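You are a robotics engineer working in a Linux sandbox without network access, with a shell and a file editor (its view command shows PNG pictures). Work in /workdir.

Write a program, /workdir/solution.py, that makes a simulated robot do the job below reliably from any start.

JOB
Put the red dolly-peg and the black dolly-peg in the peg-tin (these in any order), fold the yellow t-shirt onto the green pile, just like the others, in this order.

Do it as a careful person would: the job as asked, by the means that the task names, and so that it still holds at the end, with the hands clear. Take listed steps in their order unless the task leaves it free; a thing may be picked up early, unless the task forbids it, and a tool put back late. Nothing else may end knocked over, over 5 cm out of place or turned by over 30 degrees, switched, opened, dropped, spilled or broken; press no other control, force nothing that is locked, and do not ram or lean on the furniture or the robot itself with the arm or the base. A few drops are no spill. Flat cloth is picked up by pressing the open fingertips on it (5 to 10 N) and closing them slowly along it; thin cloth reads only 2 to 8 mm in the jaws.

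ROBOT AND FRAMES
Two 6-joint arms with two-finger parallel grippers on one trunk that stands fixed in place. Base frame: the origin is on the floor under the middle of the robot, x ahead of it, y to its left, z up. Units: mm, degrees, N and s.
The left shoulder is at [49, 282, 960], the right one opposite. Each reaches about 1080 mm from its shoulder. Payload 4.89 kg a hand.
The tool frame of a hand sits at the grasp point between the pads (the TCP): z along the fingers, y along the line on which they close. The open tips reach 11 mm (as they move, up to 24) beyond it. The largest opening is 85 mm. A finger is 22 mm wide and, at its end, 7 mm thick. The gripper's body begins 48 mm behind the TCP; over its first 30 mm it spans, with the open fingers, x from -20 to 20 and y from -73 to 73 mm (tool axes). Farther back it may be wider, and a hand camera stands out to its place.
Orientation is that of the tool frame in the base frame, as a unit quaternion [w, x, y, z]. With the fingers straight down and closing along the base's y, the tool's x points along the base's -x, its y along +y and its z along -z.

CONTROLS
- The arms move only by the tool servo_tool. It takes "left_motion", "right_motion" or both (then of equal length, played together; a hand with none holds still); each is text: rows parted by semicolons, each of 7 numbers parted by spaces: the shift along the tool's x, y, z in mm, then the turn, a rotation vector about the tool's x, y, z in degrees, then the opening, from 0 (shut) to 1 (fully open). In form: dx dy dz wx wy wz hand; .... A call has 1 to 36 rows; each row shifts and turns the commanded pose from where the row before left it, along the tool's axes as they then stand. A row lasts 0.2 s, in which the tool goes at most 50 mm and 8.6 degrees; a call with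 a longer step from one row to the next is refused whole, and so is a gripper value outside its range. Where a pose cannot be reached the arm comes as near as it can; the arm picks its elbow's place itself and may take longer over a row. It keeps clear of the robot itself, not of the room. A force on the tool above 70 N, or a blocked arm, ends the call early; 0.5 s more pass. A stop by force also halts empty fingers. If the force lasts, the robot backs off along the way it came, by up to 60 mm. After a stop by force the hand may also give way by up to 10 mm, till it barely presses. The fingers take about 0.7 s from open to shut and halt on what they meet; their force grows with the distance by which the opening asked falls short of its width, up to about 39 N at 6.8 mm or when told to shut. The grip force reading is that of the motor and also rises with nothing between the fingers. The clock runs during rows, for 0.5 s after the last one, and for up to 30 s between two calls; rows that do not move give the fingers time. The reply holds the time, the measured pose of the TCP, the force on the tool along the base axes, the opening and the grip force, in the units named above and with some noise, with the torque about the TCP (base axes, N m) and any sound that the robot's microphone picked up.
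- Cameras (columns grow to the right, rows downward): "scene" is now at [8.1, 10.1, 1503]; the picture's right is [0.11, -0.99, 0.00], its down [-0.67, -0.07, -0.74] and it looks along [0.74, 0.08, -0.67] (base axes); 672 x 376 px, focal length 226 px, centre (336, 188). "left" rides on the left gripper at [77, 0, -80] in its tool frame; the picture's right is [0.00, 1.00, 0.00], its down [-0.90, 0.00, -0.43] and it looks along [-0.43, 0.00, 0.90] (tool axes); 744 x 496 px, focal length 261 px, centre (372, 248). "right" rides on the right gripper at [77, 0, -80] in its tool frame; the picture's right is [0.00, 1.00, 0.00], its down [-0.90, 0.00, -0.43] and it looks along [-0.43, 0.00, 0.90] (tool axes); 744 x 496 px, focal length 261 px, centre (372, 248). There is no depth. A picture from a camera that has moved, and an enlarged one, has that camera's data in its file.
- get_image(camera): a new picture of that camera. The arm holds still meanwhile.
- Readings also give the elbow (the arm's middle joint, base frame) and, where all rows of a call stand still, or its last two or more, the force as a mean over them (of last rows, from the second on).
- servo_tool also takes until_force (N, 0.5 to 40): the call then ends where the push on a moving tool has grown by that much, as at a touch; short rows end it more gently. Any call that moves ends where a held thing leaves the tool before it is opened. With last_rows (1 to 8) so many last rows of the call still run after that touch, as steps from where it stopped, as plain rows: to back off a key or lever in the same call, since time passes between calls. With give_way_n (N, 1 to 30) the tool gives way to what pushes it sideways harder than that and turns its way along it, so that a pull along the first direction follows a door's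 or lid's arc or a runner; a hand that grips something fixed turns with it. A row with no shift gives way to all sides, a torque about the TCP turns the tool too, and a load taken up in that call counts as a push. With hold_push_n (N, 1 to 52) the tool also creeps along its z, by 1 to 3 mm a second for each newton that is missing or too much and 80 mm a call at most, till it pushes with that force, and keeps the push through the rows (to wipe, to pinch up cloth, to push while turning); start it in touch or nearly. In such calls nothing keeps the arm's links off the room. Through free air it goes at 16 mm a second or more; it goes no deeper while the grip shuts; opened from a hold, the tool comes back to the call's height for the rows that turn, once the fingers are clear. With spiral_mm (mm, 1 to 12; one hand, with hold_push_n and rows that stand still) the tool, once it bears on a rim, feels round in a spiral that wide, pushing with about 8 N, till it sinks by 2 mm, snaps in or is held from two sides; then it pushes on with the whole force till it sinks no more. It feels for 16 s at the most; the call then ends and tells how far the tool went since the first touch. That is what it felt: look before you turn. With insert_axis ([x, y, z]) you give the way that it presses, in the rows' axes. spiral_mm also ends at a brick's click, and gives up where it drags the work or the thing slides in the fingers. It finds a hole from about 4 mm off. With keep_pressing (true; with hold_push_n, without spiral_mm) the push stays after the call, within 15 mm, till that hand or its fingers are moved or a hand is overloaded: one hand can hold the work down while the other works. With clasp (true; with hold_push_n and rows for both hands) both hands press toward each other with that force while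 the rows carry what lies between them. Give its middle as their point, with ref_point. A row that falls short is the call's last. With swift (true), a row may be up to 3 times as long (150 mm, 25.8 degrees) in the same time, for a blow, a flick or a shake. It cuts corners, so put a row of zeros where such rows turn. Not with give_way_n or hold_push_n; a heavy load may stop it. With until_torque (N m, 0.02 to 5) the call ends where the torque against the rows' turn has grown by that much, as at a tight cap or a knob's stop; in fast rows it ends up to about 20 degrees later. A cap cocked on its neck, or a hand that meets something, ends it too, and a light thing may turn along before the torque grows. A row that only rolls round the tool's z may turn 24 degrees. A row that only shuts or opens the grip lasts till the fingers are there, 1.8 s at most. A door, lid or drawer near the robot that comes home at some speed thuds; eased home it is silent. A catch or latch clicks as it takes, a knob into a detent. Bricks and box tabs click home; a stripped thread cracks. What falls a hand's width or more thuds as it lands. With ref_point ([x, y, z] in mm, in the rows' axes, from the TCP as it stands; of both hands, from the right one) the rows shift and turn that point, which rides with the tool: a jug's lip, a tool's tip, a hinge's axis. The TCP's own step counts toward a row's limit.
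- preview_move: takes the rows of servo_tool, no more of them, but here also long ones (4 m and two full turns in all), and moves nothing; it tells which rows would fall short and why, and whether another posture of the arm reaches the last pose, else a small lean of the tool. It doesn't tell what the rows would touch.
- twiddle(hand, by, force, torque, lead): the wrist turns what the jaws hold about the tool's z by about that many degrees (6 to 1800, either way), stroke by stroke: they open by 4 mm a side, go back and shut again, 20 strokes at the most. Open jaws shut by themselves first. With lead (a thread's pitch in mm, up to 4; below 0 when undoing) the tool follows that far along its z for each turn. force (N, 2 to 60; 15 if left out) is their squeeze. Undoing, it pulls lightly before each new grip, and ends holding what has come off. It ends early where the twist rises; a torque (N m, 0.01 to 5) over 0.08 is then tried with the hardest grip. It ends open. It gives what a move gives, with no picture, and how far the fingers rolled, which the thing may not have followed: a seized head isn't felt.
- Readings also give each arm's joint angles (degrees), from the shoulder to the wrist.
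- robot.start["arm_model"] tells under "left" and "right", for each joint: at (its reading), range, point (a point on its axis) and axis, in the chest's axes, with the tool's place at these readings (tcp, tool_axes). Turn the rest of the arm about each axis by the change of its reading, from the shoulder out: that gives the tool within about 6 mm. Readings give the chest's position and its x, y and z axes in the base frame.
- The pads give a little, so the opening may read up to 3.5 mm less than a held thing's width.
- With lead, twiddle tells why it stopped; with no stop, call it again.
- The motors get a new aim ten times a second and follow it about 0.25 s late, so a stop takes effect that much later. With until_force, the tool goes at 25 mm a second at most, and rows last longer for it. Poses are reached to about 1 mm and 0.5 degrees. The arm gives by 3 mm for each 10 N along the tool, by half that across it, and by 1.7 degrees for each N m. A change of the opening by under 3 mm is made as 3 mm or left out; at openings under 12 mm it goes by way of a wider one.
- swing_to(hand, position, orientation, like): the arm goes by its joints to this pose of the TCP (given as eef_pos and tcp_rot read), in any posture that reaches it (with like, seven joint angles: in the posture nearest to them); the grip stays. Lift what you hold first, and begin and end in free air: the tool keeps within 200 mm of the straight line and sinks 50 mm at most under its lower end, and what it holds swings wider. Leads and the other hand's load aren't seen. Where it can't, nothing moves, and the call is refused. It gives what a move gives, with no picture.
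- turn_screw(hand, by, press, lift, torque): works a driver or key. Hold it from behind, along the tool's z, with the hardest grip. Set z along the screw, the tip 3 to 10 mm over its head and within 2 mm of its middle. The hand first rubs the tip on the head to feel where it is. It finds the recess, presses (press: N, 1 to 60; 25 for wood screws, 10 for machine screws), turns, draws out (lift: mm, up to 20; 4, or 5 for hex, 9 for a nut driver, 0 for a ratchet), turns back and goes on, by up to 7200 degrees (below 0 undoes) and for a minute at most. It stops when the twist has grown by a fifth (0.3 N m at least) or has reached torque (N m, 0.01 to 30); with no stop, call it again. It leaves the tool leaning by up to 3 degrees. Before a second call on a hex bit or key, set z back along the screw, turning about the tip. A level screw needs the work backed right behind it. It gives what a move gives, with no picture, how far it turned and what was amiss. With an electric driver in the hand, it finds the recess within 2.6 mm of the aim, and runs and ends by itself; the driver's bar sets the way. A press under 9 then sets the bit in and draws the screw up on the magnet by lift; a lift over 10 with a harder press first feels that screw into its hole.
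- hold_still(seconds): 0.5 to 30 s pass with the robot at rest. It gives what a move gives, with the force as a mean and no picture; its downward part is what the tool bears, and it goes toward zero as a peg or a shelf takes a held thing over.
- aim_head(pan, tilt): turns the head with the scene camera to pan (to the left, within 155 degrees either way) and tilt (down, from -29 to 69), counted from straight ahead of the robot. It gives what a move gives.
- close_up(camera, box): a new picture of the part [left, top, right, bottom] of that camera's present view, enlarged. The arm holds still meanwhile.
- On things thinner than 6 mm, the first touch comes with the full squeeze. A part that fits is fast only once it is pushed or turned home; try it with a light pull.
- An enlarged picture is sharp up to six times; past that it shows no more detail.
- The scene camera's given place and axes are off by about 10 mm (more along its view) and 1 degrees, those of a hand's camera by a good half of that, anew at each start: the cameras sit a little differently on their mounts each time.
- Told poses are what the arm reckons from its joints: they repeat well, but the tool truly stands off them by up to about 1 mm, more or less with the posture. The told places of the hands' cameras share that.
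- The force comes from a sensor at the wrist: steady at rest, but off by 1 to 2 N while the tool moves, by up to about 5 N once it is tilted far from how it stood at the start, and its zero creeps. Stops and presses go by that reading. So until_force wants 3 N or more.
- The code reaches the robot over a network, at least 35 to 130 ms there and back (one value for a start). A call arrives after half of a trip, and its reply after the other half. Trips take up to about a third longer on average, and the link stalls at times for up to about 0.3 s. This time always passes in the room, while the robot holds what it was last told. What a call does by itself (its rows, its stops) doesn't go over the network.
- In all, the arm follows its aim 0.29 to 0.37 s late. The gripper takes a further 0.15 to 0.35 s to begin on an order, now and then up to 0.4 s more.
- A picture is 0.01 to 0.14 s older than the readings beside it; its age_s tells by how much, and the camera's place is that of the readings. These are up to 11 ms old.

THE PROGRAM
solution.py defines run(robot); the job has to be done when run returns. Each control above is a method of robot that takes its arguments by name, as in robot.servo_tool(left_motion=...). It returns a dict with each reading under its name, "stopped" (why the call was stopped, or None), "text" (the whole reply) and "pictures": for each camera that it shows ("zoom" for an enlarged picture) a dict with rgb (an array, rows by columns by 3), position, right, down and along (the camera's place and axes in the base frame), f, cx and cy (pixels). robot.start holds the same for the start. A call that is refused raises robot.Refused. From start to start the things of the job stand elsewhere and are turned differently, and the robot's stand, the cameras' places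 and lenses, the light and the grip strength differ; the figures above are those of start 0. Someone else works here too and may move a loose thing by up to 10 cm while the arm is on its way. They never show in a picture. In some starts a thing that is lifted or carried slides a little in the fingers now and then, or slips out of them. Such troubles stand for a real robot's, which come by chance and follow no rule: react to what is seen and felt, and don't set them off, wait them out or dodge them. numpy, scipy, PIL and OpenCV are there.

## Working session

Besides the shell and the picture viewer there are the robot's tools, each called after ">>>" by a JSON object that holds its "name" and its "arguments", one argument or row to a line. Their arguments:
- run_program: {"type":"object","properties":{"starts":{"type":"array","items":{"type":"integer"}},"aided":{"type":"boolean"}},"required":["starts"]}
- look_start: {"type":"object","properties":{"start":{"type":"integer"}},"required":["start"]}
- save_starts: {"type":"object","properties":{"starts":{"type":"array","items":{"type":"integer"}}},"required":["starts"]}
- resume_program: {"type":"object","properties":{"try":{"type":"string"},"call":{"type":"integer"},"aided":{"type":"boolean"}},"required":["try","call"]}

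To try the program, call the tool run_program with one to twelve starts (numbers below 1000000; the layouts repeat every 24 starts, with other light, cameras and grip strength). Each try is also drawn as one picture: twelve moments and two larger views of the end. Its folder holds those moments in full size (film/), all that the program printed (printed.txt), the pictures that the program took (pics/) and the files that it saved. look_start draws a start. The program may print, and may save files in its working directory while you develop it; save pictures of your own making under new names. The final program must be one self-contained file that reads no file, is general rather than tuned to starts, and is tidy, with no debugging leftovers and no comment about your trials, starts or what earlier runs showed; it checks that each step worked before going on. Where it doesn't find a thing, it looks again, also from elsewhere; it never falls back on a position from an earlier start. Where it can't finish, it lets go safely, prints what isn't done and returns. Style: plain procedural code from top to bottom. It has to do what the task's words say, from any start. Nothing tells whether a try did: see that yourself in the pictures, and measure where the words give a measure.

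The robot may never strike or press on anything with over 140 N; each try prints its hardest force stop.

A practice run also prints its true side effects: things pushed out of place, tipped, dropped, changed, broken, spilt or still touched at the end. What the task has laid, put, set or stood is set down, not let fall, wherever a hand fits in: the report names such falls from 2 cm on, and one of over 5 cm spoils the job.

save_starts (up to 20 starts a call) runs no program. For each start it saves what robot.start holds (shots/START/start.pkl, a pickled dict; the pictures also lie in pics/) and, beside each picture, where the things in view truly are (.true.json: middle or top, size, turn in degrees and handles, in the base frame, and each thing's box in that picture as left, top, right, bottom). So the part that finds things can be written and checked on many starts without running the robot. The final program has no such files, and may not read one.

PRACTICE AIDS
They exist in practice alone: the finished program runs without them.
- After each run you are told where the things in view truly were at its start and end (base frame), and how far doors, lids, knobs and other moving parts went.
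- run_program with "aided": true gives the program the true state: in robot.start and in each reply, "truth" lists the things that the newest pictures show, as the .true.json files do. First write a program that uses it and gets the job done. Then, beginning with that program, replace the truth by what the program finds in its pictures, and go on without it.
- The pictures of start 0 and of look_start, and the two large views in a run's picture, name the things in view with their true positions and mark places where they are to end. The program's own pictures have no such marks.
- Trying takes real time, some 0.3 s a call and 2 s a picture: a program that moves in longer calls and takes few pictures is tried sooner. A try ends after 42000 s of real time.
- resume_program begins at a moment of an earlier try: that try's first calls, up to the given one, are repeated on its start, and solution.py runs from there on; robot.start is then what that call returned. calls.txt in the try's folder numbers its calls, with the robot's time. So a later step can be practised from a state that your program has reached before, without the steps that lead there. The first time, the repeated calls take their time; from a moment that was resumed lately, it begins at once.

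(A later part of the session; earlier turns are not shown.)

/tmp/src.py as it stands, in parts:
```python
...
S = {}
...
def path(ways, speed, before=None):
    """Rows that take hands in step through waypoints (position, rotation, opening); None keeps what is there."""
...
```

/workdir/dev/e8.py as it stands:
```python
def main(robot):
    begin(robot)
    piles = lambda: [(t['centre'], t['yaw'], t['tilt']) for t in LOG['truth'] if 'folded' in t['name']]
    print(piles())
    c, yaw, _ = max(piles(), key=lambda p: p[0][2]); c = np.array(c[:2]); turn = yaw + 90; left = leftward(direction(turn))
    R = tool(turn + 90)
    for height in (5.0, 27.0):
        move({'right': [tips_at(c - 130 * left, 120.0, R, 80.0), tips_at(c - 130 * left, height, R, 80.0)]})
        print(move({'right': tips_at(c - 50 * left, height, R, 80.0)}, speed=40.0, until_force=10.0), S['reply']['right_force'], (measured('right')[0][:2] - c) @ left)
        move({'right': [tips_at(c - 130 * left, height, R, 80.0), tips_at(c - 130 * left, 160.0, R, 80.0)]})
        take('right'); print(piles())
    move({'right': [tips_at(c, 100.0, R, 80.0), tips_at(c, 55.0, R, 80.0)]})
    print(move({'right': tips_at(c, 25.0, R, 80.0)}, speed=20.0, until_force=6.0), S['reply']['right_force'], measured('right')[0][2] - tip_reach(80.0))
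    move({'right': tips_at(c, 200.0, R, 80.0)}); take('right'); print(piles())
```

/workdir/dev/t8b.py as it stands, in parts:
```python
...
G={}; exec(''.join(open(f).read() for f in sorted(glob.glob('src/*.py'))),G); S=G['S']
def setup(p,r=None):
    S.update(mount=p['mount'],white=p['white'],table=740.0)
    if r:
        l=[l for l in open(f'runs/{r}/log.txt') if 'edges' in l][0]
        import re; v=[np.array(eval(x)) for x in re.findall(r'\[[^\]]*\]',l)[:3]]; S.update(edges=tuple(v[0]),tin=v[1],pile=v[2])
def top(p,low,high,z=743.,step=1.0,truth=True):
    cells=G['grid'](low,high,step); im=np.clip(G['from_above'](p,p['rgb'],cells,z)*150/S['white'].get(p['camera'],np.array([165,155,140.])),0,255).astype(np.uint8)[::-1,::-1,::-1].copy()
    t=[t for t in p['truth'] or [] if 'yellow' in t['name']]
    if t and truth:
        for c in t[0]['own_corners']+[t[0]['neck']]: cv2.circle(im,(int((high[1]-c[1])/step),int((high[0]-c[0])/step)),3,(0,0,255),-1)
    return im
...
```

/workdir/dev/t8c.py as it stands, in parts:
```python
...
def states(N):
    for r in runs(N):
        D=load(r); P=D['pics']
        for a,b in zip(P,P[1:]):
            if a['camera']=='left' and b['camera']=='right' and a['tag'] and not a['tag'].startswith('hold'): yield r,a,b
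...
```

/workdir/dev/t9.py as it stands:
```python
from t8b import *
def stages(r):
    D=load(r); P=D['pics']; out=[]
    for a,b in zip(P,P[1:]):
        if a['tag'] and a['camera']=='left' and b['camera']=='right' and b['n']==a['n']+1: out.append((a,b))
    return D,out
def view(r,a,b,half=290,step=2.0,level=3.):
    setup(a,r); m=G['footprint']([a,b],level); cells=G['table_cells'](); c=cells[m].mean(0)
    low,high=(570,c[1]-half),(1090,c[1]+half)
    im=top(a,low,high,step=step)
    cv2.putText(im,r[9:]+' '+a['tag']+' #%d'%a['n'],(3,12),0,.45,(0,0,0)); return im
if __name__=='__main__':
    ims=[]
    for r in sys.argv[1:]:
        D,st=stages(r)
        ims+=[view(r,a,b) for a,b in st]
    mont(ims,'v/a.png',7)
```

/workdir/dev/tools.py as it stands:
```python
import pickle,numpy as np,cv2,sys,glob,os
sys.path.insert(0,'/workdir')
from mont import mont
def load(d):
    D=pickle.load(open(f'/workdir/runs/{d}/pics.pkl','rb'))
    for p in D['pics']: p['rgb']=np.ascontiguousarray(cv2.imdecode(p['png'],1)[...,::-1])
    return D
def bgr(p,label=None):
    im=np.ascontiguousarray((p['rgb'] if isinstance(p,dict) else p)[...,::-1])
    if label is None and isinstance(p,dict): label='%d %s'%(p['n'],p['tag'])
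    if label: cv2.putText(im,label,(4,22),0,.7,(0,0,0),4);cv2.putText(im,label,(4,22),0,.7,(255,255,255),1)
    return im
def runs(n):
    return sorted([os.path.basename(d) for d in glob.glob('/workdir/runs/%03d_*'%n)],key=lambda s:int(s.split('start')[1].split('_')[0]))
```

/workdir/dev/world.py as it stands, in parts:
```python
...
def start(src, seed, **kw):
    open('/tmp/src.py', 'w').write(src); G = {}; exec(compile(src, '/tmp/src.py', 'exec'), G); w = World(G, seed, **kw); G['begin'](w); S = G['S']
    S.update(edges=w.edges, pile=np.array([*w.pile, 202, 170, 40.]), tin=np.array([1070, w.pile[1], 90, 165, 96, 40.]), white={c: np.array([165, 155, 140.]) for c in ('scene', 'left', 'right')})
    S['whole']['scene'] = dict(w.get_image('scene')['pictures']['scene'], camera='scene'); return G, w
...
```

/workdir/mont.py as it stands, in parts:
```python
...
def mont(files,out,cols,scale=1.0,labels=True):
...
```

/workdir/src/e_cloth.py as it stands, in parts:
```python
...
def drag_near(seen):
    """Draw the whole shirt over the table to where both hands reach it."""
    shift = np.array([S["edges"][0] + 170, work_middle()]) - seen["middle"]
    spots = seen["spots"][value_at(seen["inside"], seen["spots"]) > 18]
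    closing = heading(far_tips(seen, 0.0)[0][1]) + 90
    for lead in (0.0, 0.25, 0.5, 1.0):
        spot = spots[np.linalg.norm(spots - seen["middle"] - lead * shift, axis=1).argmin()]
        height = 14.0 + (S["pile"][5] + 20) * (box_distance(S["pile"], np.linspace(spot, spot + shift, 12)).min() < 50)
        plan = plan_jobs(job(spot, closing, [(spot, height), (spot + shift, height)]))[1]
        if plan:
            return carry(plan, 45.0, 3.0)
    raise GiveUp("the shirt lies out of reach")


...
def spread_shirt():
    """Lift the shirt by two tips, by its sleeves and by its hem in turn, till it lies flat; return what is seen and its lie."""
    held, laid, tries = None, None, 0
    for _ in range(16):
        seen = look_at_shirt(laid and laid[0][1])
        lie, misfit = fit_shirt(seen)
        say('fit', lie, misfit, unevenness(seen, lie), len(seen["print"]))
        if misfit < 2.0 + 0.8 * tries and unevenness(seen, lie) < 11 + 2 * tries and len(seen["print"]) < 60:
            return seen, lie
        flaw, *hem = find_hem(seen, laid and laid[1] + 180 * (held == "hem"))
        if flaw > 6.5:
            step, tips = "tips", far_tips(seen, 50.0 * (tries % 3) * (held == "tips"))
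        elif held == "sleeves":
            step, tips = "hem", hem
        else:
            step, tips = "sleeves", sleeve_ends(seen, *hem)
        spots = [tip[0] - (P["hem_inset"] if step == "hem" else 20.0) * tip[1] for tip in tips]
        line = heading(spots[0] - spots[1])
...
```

```bash
cd /workdir && cat > dev/mkstates.py <<'EOF'
from t9 import *
import pickle,os
out=pickle.load(open('dev/states.pkl','rb')) if os.path.exists('dev/states.pkl') else {}
for N in map(int,sys.argv[1:]):
  for r in runs(N):
    D,st=stages(r)
    for a,b in st:
        if a['tag'].startswith('hold') or (r,a['n']) in out: continue
        t=[t for t in (a['truth'] or [])+(b['truth'] or []) if 'yellow' in t['name']]
        setup(a,r); seen=G['describe']([a,b])
        if seen is None: continue
        seen['inside']=seen['inside'].astype(np.float16); seen['height']=seen['height'].astype(np.int8)
        c=seen['middle']; im=top(a,(570,c[1]-290),(1090,c[1]+290),step=2.0)
        out[r,a['n']]=dict(seen=seen,tag=a['tag'],truth=t[0] if t else None,edges=S['edges'],pile=S['pile'],tin=S['tin'],im=im,c=c)
pickle.dump(out,open('dev/states.pkl','wb')); print(len(out))
EOF
time python dev/mkstates.py 8 9; python - <<'EOF'
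import pickle
s=pickle.load(open('/workdir/shots/0/start.pkl','rb'))
for j in s['arm_model']['right']['joints'] if 'joints' in s['arm_model']['right'] else [s['arm_model']['right']]: print(j)
EOF
grep -h edges runs/00[789]_*/log.txt | cut -c1-140 | sort -u | head -30; cat dev/l5.py; ls dev
```

```text
128
{'at': [15.67, 9.23, 0.0, 100.35, 109.58, 90.01, 15.7], 'range': [[-170.0, 170.0], [-95.0, 112.0], [0.0, 0.0], [2.0, 164.0], [-66.0, 273.0], [-170.0, 170.0], [-175.0, 175.0]], 'point': [[60.0, -420.0, 0.0], [22.7, -287.1, 0.0], [22.7, -287.1, 0.0], [123.7, -394.9, 419.5], [479.3, -295.1, 288.1], [445.0, -172.8, 288.1], [541.3, -145.8, 188.1]], 'axis': [[0.0, 0.0, 1.0], [-0.2701, 0.9628, 0.0], [0.0, 0.0, 0.0], [-0.2701, 0.9628, 0.0], [0.2701, -0.9628, 0.0], [-0.9628, -0.2701, 0.0], [0.0001, -0.0002, -1.0]], 'slides': [False, False, False, False, False, False, False], 'tcp': [541.3, -145.9, 46.1], 'tool_axes': [[-1.0, 0.0006, -0.0001], [0.0006, 1.0, -0.0002], [0.0001, -0.0002, -1.0]]}
   edges [588.0, -705.0, 705.0] tin [1051.5, -340.5, 87.2, 163.0, 93.9, 36.5] pile [756.1, -356.7, -11.6, 198.2, 170.7, 39.8] left over [] {
   edges [588.0, -705.0, 705.0] tin [1053.5, -340.9, 86.8, 163.3, 94.8, 36.4] pile [756.9, -356.9, -11.6, 198.9, 170.6, 39.7] left over [] {
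   edges [590.0, -1005.0, 400.0] tin [1065.3, -565.1, -75.2, 163.7, 95.5, 35.7] pile [820.6, -710.5, -12.4, 201.3, 169.8, 37.1] left over []
   edges [590.0, -1005.0, 400.0] tin [1065.5, -565.1, -75.3, 163.9, 95.5, 35.6] pile [820.7, -710.3, -12.2, 201.0, 169.9, 36.9] left over []
   edges [590.0, -500.0, 905.0] tin [1033.7, -148.0, -73.7, 163.6, 95.4, 36.6] pile [750.4, -193.4, 8.2, 200.7, 170.1, 39.7] left over [] {'
   edges [590.0, -500.0, 905.0] tin [1034.0, -147.7, -73.8, 163.1, 95.3, 37.1] pile [750.7, -192.9, 7.8, 200.0, 170.1, 39.7] left over [] {'
   edges [590.0, -605.0, 800.0] tin [1073.7, -257.0, 89.0, 163.8, 94.8, 36.2] pile [838.9, -179.7, -18.9, 198.9, 169.9, 39.6] left over [] {
   edges [590.0, -605.0, 800.0] tin [1074.2, -256.4, 268.8, 163.3, 94.6, 36.4] pile [839.3, -179.3, -18.5, 199.0, 170.0, 39.6] left over [] 
   edges [590.0, -605.0, 800.0] tin [1075.1, -257.8, 269.3, 163.9, 95.1, 35.5] pile [839.0, -179.7, -18.5, 198.6, 169.9, 39.5] left over [] 
   edges [590.0, -605.0, 800.0] tin [1079.5, -290.2, 88.9, 163.7, 95.1, 36.3] pile [769.6, -292.5, -5.1, 200.6, 170.6, 39.8] left over [] {'
   edges [590.0, -605.0, 800.0] tin [1080.2, -290.5, 88.6, 163.7, 94.8, 36.6] pile [769.0, -292.2, -5.4, 199.5, 170.6, 39.8] left over [] {'
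   edges [590.0, -610.0, 805.0] tin [1074.0, -193.8, -56.0, 164.2, 95.4, 35.8] pile [771.5, -225.7, 25.1, 201.8, 169.4, 39.7] left over [] {
   edges [590.0, -700.0, 700.0] tin [1109.9, -353.7, -68.0, 161.6, 95.7, 35.8] pile [814.7, -399.2, 16.8, 201.8, 168.6, 39.3] left over [] {
   edges [590.0, -705.0, 700.0] tin [1110.5, -355.1, -68.3, 163.3, 95.4, 35.6] pile [814.3, -400.4, 16.4, 201.7, 167.9, 39.3] left over [] {
   edges [590.0, -705.0, 700.0] tin [1111.3, -354.8, -68.7, 163.5, 95.6, 34.8] pile [815.1, -400.1, 16.5, 201.6, 168.1, 39.2] left over [] {
   edges [590.0, -705.0, 705.0] tin [1052.7, -340.4, 267.1, 163.4, 94.9, 36.6] pile [756.8, -356.9, -11.7, 198.9, 170.4, 39.7] left over [] 
   edges [590.0, -705.0, 705.0] tin [1085.7, -328.5, 62.3, 163.5, 82.2, 39.4] pile [780.7, -255.1, 23.5, 201.7, 168.8, 39.5] left over [] {'
   edges [590.0, -800.0, 600.0] tin [1095.8, -482.5, 71.3, 163.8, 94.9, 34.1] pile [838.1, -488.6, 16.3, 201.4, 167.2, 39.2] left over [] {'
   edges [590.0, -805.0, 600.0] tin [1096.0, -482.4, 251.6, 163.0, 95.2, 34.1] pile [838.3, -488.6, 16.1, 201.6, 167.5, 39.3] left over [] {
   edges [590.0, -805.0, 600.0] tin [1096.1, -482.6, 71.7, 163.0, 95.2, 34.3] pile [838.3, -488.9, 16.1, 201.6, 167.3, 39.4] left over [] {'
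   edges [590.0, -805.0, 605.0] tin [1104.5, -370.1, 86.0, 164.3, 95.4, 35.3] pile [777.9, -456.2, 13.8, 201.8, 168.1, 39.4] left over [] {'
   edges [590.0, -805.0, 605.0] tin [1107.8, -370.9, 85.0, 163.8, 95.1, 36.0] pile [777.4, -456.5, 13.6, 201.9, 168.9, 39.4] left over [] {'
   edges [590.0, -805.0, 605.0] tin [1108.1, -370.1, 265.0, 163.8, 95.3, 35.6] pile [777.8, -455.9, 13.8, 201.9, 168.8, 39.2] left over [] {
   edges [590.0, -950.0, 450.0] tin [1039.7, -513.7, 52.2, 163.6, 85.6, 38.6] pile [775.0, -524.3, 19.6, 201.6, 165.5, 39.5] left over [] {'
   edges [590.0, -950.0, 455.0] tin [1039.2, -514.4, 51.8, 163.9, 85.7, 39.1] pile [774.6, -524.8, 19.8, 201.9, 164.8, 39.6] left over [] {'
   edges [590.0, -955.0, 455.0] tin [1040.7, -515.8, 50.4, 163.0, 85.1, 39.4] pile [774.8, -525.3, 19.3, 201.9, 165.5, 39.6] left over [] {'
   edges [638.0, -660.0, 750.0] tin [1078.3, -194.4, 86.9, 163.6, 94.6, 36.7] pile [851.4, -238.7, -8.0, 198.5, 170.5, 39.6] left over [] {'
   edges [638.0, -660.0, 750.0] tin [1078.8, -194.5, 87.2, 164.0, 94.6, 36.8] pile [851.7, -238.7, -8.0, 198.7, 170.5, 39.6] left over [] {'
from l4 import *
def one(k):
    G,w=make(k,seed=k+1); G['P'].update(G['VARIANTS'].get(k,{})); w.heap()
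    return finish(G,w,k,G['chain'])
if __name__=='__main__': sheet(pmap(one,[int(a) for a in sys.argv[1:]]),cols=12)
cloth.py
col.py
col2.py
dbg.py
e1.py
e2.py
e3.py
e4.py
e5.py
e6.py
e7.py
e8.py
fake.py
jit.py
l1.py
l2.py
l3.py
l4.py
l5.py
lib0.py
mkstates.py
old2_d_cloth.py
old_d_cloth.py
pinches.py
states.pkl
t10.py
t7.py
t7b.py
t7c.py
t7d.py
t7e.py
t8.py
t8b.py
t8c.py
t9.py
t9b.py
t9c.py
t_cal.py
t_cloth.py
t_e5.py
t_lay.py
t_peg.py
t_peg2.py
t_peg3.py
t_pile.py
tools.py
world.py
real	0m42.187s
user	0m41.435s
sys	0m1.140s
```

```bash
cd /workdir && cat > dev/t11.py <<'EOF'
from t8b import *
import pickle
ST=pickle.load(open('dev/states.pkl','rb'))
def use(k):
    s=ST[k]; S.update(edges=s['edges'],pile=s['pile'],tin=s['tin'],table=740.); seen=dict(s['seen']); seen['inside']=seen['inside'].astype(float); seen['height']=seen['height'].astype(float); return s,seen
def px(s,p): return (int((s['c'][1]+290-p[1])/2),int((1090-p[0])/2))
if __name__=='__main__':
  ims=[]
  for k in ST:
    s,seen=use(k)
    if s['tag'][:4] in('side','half') or not s['truth']: continue
    flaw,a,b=G['find_hem'](seen,None)
    if a is None: continue
    H=np.array(s['truth']['own_corners'])[:2,:2]; err=min(max(np.linalg.norm(a[0]-H[i]),np.linalg.norm(b[0]-H[1-i])) for i in(0,1))
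    span=b[0]-a[0]; u=G['unit'](span); inward=G['leftward'](u)
    sides=[G['value_at'](seen['inside'],c[0]+np.array([40,70,100,130,160.])[:,None]*inward) for c in(a,b)]
    print(k[0][2:],k[1],s['tag'],'TRUE' if err<45 else 'false','err %.0f flaw %.1f len %.0f'%(err,flaw,np.linalg.norm(span)),'turns %.0f %.0f'%(a[2],b[2]),np.round(sides).astype(int).tolist(),'area %.0f'%(len(seen['spots'])*4/1000))
    if flaw<8 and not(err<45 and flaw<2.5):
        im=s['im'].copy(); cv2.line(im,px(s,a[0]),px(s,b[0]),(0,255,0) if err<45 else (255,0,0),2); cv2.putText(im,'%s %d %.1f'%(k[0][2:],k[1],flaw),(3,12),0,.45,(0,0,0)); ims.append(im)
  mont(ims,'v/a.png',7)
EOF
python dev/t11.py
```

```text
8_start0 62 heap false err 116 flaw 39.0 len 261 turns 62 109 [[-14, -28, -41, -63, -89], [-28, -42, -42, -50, -68]] area 33
8_start0 70 dragged false err 106 flaw 31.8 len 229 turns 61 62 [[-9, -18, -4, -8, -37], [19, -1, -30, -57, -81]] area 35
8_start0 84 laid0 TRUE err 3 flaw 4.5 len 267 turns 73 96 [[4, 1, 7, 13, 19], [-5, -17, -27, -37, -33]] area 97
8_start0 98 laid1 false err 350 flaw 4.2 len 266 turns 78 41 [[8, 6, -4, -24, -16], [30, 48, 68, 74, 55]] area 107
8_start1 62 heap false err 120 flaw 39.3 len 266 turns 86 109 [[-18, -26, -41, -62, -88], [-29, -42, -43, -51, -68]] area 33
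8_start1 70 dragged false err 101 flaw 31.2 len 235 turns 67 66 [[-14, -21, -4, -13, -42], [13, -12, -38, -62, -88]] area 35
8_start1 84 laid0 TRUE err 18 flaw 3.5 len 271 turns 75 41 [[-2, -7, -11, -17, -22], [21, 36, 47, 59, 70]] area 111
8_start1 98 laid1 TRUE err 13 flaw 1.2 len 306 turns 93 67 [[-2, -7, -10, -13, -16], [17, 21, 26, 32, 35]] area 124
8_start3 72 heap false err 115 flaw 32.3 len 255 turns 71 113 [[-4, -24, -35, -56, -82], [-29, -38, -38, -43, -60]] area 32
8_start3 80 dragged false err 257 flaw 16.4 len 296 turns 101 52 [[-2, -28, -57, -81, -103], [15, -1, 10, 28, 23]] area 50
8_start3 94 laid0 false err 378 flaw 3.2 len 272 turns 51 86 [[20, 38, 56, 73, 54], [-17, -26, -36, -42, -48]] area 89
8_start3 108 laid1 TRUE err 5 flaw 1.8 len 293 turns 79 72 [[2, 0, 2, 0, -1], [5, 7, 8, 9, 12]] area 96
8_start3 122 laid2 TRUE err 7 flaw 0.7 len 310 turns 87 88 [[1, 2, 0, 1, -3], [-1, 1, 0, 3, 5]] area 132
8_start5 72 heap false err 114 flaw 42.2 len 259 turns 71 105 [[-14, -26, -39, -62, -87], [-27, -42, -43, -50, -68]] area 32
8_start5 86 laid0 TRUE err 5 flaw 2.2 len 298 turns 71 50 [[3, 1, -2, -6, -9], [7, 13, 19, 25, 28]] area 113
8_start5 100 laid1 TRUE err 14 flaw 3.7 len 311 turns 90 68 [[-1, -5, -7, -7, -7], [8, 9, 12, 14, 18]] area 131
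8_start12 75 heap false err 116 flaw 38.4 len 258 turns 67 110 [[-12, -27, -39, -60, -86], [-28, -40, -40, -47, -64]] area 33
8_start12 83 dragged false err 110 flaw 30.0 len 235 turns 63 66 [[-12, -22, -3, -14, -43], [13, -12, -39, -64, -89]] area 34
8_start12 97 laid0 TRUE err 21 flaw 3.8 len 284 turns 50 72 [[14, 21, 27, 34, 40], [1, -2, -3, -11, -19]] area 107
8_start12 111 laid1 false err 368 flaw 6.1 len 254 turns 64 41 [[16, -1, 5, 19, 35], [26, 42, 56, 64, 66]] area 114
8_start12 125 laid2 TRUE err 8 flaw 1.1 len 303 turns 80 81 [[4, 3, 2, 1, 1], [3, 6, 8, 8, 8]] area 105
8_start12 139 laid3 TRUE err 3 flaw 2.1 len 307 turns 77 84 [[4, 4, 6, 6, 6], [5, 2, 2, 2, 0]] area 126
8_start13 62 heap false err 114 flaw 43.9 len 258 turns 68 101 [[-17, -27, -42, -65, -91], [-28, -40, -42, -50, -68]] area 33
8_start13 76 laid0 TRUE err 13 flaw 2.0 len 276 turns 75 115 [[8, 12, 13, 14, 17], [-9, -18, -27, -40, -31]] area 94
8_start13 90 laid1 false err 350 flaw 3.8 len 280 turns 74 62 [[9, 8, -19, -11, -2], [20, 34, 46, 61, 42]] area 109
8_start13 104 laid2 TRUE err 6 flaw 0.8 len 308 turns 84 81 [[3, 0, 0, -1, -1], [5, 5, 7, 5, 6]] area 104
8_start13 118 laid3 TRUE err 5 flaw 2.3 len 314 turns 85 73 [[0, 0, -1, 0, -1], [8, 7, 9, 8, 7]] area 137
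8_start19 75 heap false err 95 flaw 25.7 len 238 turns 114 65 [[-22, -35, -53, -76, -100], [-2, 11, -6, -34, -63]] area 32
8_start19 83 dragged false err 268 flaw 14.6 len 309 turns 95 48 [[-6, -21, -48, -78, -107], [13, -4, 12, 27, 20]] area 52
8_start19 97 laid0 TRUE err 5 flaw 1.4 len 300 turns 71 69 [[9, 7, 8, 6, 4], [6, 7, 9, 9, 8]] area 107
8_start19 111 laid1 false err 147 flaw 26.1 len 297 turns 45 63 [[37, 34, 13, -8, -37], [33, 19, -3, -33, -62]] area 41
8_start20 63 heap false err 119 flaw 37.8 len 264 turns 88 113 [[-16, -29, -43, -64, -89], [-29, -43, -43, -50, -68]] area 32
8_start20 71 dragged false err 100 flaw 31.0 len 234 turns 64 65 [[-11, -20, -4, -13, -41], [9, -14, -41, -65, -91]] area 34
8_start20 85 laid0 TRUE err 12 flaw 2.5 len 274 turns 72 66 [[3, 2, 2, 0, -1], [17, 22, 32, 37, 41]] area 113
8_start20 99 laid1 false err 130 flaw 19.4 len 334 turns 93 49 [[-9, -29, -53, -78, -104], [28, 21, 12, -3, -13]] area 42
9_start0 62 heap false err 116 flaw 37.3 len 261 turns 64 111 [[-13, -28, -41, -62, -88], [-28, -40, -41, -48, -66]] area 33
9_start0 70 tips false err 106 flaw 30.9 len 258 turns 60 106 [[-15, -27, -50, -75, -101], [-31, -43, -46, -58, -76]] area 35
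9_start0 79 tips TRUE err 4 flaw 3.1 len 296 turns 64 80 [[5, 2, -2, -8, -11], [2, 2, 2, 2, 1]] area 111
9_start0 88 sleeves TRUE err 4 flaw 1.2 len 301 turns 68 81 [[9, 11, 10, 9, 10], [3, 4, 5, 4, 5]] area 102
9_start0 97 hem TRUE err 8 flaw 0.8 len 311 turns 69 84 [[7, 6, 7, 8, 9], [4, 5, 4, 3, 2]] area 132
9_start1 62 heap false err 119 flaw 38.5 len 265 turns 84 109 [[-15, -26, -39, -62, -86], [-29, -42, -41, -49, -66]] area 33
9_start1 70 tips false err 119 flaw 31.1 len 217 turns 67 28 [[5, -15, -13, -32, -56], [24, 4, -6, -6, -13]] area 35
9_start1 79 tips TRUE err 11 flaw 2.8 len 288 turns 64 51 [[2, -2, -7, -13, -18], [13, 22, 28, 35, 40]] area 110
9_start1 88 sleeves TRUE err 5 flaw 1.0 len 310 turns 74 79 [[6, 6, 5, 6, 6], [4, 3, 4, 4, 3]] area 98
9_start1 97 hem TRUE err 4 flaw 1.3 len 303 turns 71 71 [[7, 6, 7, 8, 7], [4, 5, 6, 7, 6]] area 137
9_start5 63 heap false err 115 flaw 41.6 len 260 turns 73 106 [[-16, -27, -42, -64, -89], [-29, -41, -42, -50, -68]] area 32
9_start5 72 tips TRUE err 4 flaw 3.1 len 290 turns 65 65 [[8, 6, 5, 2, 0], [9, 9, 12, 14, 15]] area 114
9_start5 81 sleeves TRUE err 5 flaw 1.3 len 300 turns 73 72 [[7, 8, 8, 6, 7], [6, 6, 8, 9, 8]] area 91
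9_start5 101 tips false err 336 flaw 11.2 len 334 turns 42 62 [[-7, -20, -26, -40, -53], [9, 15, -7, -20, -34]] area 58
9_start5 110 tips false err 328 flaw 21.9 len 353 turns 70 43 [[-12, -29, -48, -70, -95], [8, 15, 22, 11, -17]] area 50
9_start5 119 tips false err 274 flaw 4.4 len 262 turns 74 146 [[7, 4, -5, -13, -24], [10, 40, 67, 41, 21]] area 78
9_start5 128 tips false err 283 flaw 5.4 len 302 turns 36 76 [[20, 40, 58, 67, 37], [-6, -11, -25, -36, -23]] area 95
9_start5 137 sleeves false err 300 flaw 5.1 len 315 turns 41 83 [[24, 45, 64, 56, 28], [-5, -11, -19, -40, -36]] area 96
9_start5 146 hem false err 439 flaw 4.5 len 218 turns 48 75 [[23, 44, 65, 79, 80], [0, -7, -18, -30, -23]] area 105
9_start5 155 sleeves false err 350 flaw 5.0 len 222 turns 39 78 [[29, 54, 80, 104, 102], [1, -3, -11, -33, -23]] area 101
9_start5 164 hem false err 91 flaw 6.1 len 318 turns 33 77 [[16, 27, 36, 51, 75], [-22, -42, -62, -68, -52]] area 105
9_start5 173 tips false err 299 flaw 3.9 len 315 turns 77 45 [[-6, -16, -26, -48, -40], [22, 41, 58, 61, 32]] area 91
9_start5 182 sleeves false err 288 flaw 4.2 len 319 turns 79 49 [[-8, -18, -28, -43, -27], [23, 43, 60, 30, 2]] area 89
9_start5 191 hem TRUE err 6 flaw 1.5 len 291 turns 85 92 [[9, 11, 14, 13, 15], [3, 2, -2, -3, -4]] area 131
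9_start9 62 heap false err 117 flaw 40.9 len 262 turns 73 99 [[-17, -28, -42, -63, -88], [-26, -41, -42, -49, -67]] area 33
9_start9 71 tips TRUE err 7 flaw 1.9 len 285 turns 60 73 [[11, 9, 7, 2, -3], [7, 11, 13, 13, 15]] area 114
9_start9 80 sleeves TRUE err 4 flaw 1.4 len 298 turns 69 77 [[11, 11, 12, 12, 14], [2, 4, 5, 6, 5]] area 86
9_start9 93 hem false err 171 flaw 30.2 len 217 turns 34 63 [[19, 44, 44, 14, -15], [2, 0, -11, -40, -70]] area 37
9_start9 102 tips false err 214 flaw 8.7 len 224 turns 71 39 [[-7, 16, 40, 51, 21], [16, 31, 46, 54, 58]] area 75
9_start9 111 tips TRUE err 5 flaw 1.0 len 305 turns 72 82 [[7, 4, 4, 3, 2], [3, 4, 5, 8, 11]] area 108
9_start9 120 sleeves TRUE err 5 flaw 1.0 len 310 turns 77 80 [[3, 0, -1, -2, -3], [4, 4, 5, 6, 7]] area 109
9_start9 133 hem false err 319 flaw 4.0 len 259 turns 38 45 [[14, 18, -1, -30, -40], [24, 40, 55, 47, 32]] area 77
9_start9 142 sleeves false err 402 flaw 3.4 len 260 turns 49 47 [[27, 51, 63, 45, 30], [15, 20, -7, -5, 2]] area 114
9_start9 150 hem TRUE err 38 flaw 3.2 len 294 turns 69 74 [[-6, -1, -4, 5, 21], [-1, -1, -12, -18, -23]] area 115
9_start9 159 sleeves TRUE err 8 flaw 1.7 len 312 turns 75 83 [[0, -2, -3, -5, -8], [-2, -3, -3, -4, -6]] area 107
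9_start9 168 hem TRUE err 15 flaw 1.2 len 300 turns 57 87 [[15, 16, 16, 17, 17], [2, 0, 0, 0, -1]] area 139
9_start12 75 heap false err 117 flaw 36.6 len 258 turns 68 109 [[-12, -29, -40, -61, -87], [-29, -38, -39, -46, -65]] area 33
9_start12 83 tips false err 108 flaw 31.1 len 231 turns 61 66 [[-11, -20, -2, -11, -41], [15, -9, -35, -62, -87]] area 34
9_start12 92 tips TRUE err 29 flaw 4.4 len 266 turns 63 51 [[7, 6, 4, 0, -2], [19, 22, 28, 33, 38]] area 110
9_start12 101 sleeves TRUE err 6 flaw 2.6 len 301 turns 65 77 [[9, 12, 11, 12, 11], [2, 3, 4, 4, 3]] area 96
9_start12 120 tips TRUE err 7 flaw 1.1 len 303 turns 79 79 [[3, 3, 7, 7, 7], [5, 4, 3, 2, 2]] area 104
9_start12 129 sleeves TRUE err 6 flaw 1.0 len 309 turns 74 80 [[5, 3, 5, 6, 6], [3, 1, 2, 0, -1]] area 105
9_start12 138 hem TRUE err 6 flaw 2.9 len 286 turns 79 78 [[9, 10, 9, 8, 8], [8, 13, 16, 17, 18]] area 133
9_start13 62 heap false err 114 flaw 41.0 len 257 turns 69 100 [[-19, -28, -45, -67, -93], [-29, -40, -41, -49, -68]] area 33
9_start13 71 tips TRUE err 5 flaw 3.2 len 287 turns 66 74 [[7, 6, 4, -1, -4], [5, 7, 7, 8, 8]] area 108
9_start13 80 sleeves TRUE err 7 flaw 1.2 len 305 turns 69 79 [[7, 8, 8, 6, 8], [4, 4, 2, 1, -2]] area 86
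9_start13 89 hem TRUE err 7 flaw 1.5 len 292 turns 71 72 [[10, 13, 13, 13, 15], [6, 7, 7, 5, 5]] area 133
9_start20 62 heap false err 117 flaw 39.1 len 263 turns 87 111 [[-15, -27, -41, -63, -90], [-27, -43, -43, -50, -66]] area 32
9_start20 70 tips false err 108 flaw 32.4 len 235 turns 67 71 [[-13, -20, -2, -13, -42], [10, -13, -39, -63, -89]] area 35
9_start20 79 tips TRUE err 8 flaw 3.7 len 262 turns 66 56 [[-1, -6, -9, -15, -21], [21, 33, 45, 54, 64]] area 106
9_start20 87 sleeves false err 358 flaw 9.8 len 241 turns 71 51 [[-5, -11, -17, 8, 12], [14, 38, 55, 50, 40]] area 83
9_start20 96 tips false err 293 flaw 2.4 len 309 turns 75 33 [[-5, -12, -20, -42, -36], [31, 54, 63, 35, 7]] area 86
9_start20 105 sleeves false err 291 flaw 2.5 len 309 turns 77 33 [[-5, -13, -22, -44, -36], [31, 54, 60, 34, 5]] area 82
9_start20 114 hem false err 197 flaw 4.8 len 326 turns 82 31 [[26, 43, 32, 15, 13], [3, 5, 2, -3, -27]] area 100
9_start20 123 tips false err 148 flaw 4.0 len 314 turns 81 83 [[-12, -26, -42, -55, -68], [-2, -7, -2, 16, 12]] area 85
9_start20 132 sleeves false err 138 flaw 17.6 len 288 turns 80 69 [[-1, 1, 0, -2, 2], [8, 8, 11, 9, 10]] area 58
9_start20 150 tips false err 287 flaw 7.4 len 248 turns 87 56 [[1, -10, -24, -32, -53], [20, 33, 34, 27, 9]] area 54
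9_start20 159 tips false err 318 flaw 5.0 len 297 turns 109 78 [[-6, -11, -18, -30, -46], [7, 6, 1, -4, -8]] area 60
9_start20 168 sleeves false err 220 flaw 26.5 len 260 turns 56 46 [[-14, -31, -49, -67, -88], [11, 0, -12, -38, -67]] area 49
9_start20 177 tips false err 227 flaw 21.9 len 304 turns 30 44 [[24, 38, 22, -7, -35], [28, 40, 11, -17, -45]] area 51
9_start20 186 tips false err 366 flaw 8.6 len 246 turns 131 50 [[-20, -40, -56, -70, -91], [23, 38, 62, 76, 62]] area 61
9_start20 195 tips TRUE err 6 flaw 1.9 len 294 turns 81 92 [[-2, -2, -1, 6, 13], [-5, -11, -18, -25, -32]] area 92
9_start22 105 heap false err 113 flaw 34.5 len 252 turns 65 106 [[-4, -24, -35, -54, -80], [-27, -36, -35, -41, -58]] area 32
9_start22 113 tips false err 108 flaw 30.4 len 257 turns 66 98 [[-16, -27, -49, -75, -102], [-29, -43, -46, -55, -74]] area 35
9_start22 122 tips TRUE err 12 flaw 3.3 len 260 turns 75 67 [[-7, -12, -17, -28, -10], [11, 14, 16, 16, 17]] area 101
9_start22 131 sleeves TRUE err 5 flaw 1.4 len 301 turns 66 69 [[9, 8, 7, 6, 8], [6, 7, 8, 9, 7]] area 99
9_start22 140 hem false err 335 flaw 2.0 len 333 turns 71 43 [[12, 18, 26, 29, 30], [14, 22, 31, 41, 35]] area 131
9_start22 149 sleeves TRUE err 4 flaw 1.1 len 316 turns 85 83 [[0, 0, -1, -2, -2], [5, 4, 3, 4, 3]] area 108
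9_start22 158 hem TRUE err 21 flaw 2.1 len 313 turns 85 70 [[-5, -4, -7, -12, -16], [-1, 4, 10, 13, 16]] area 129
```

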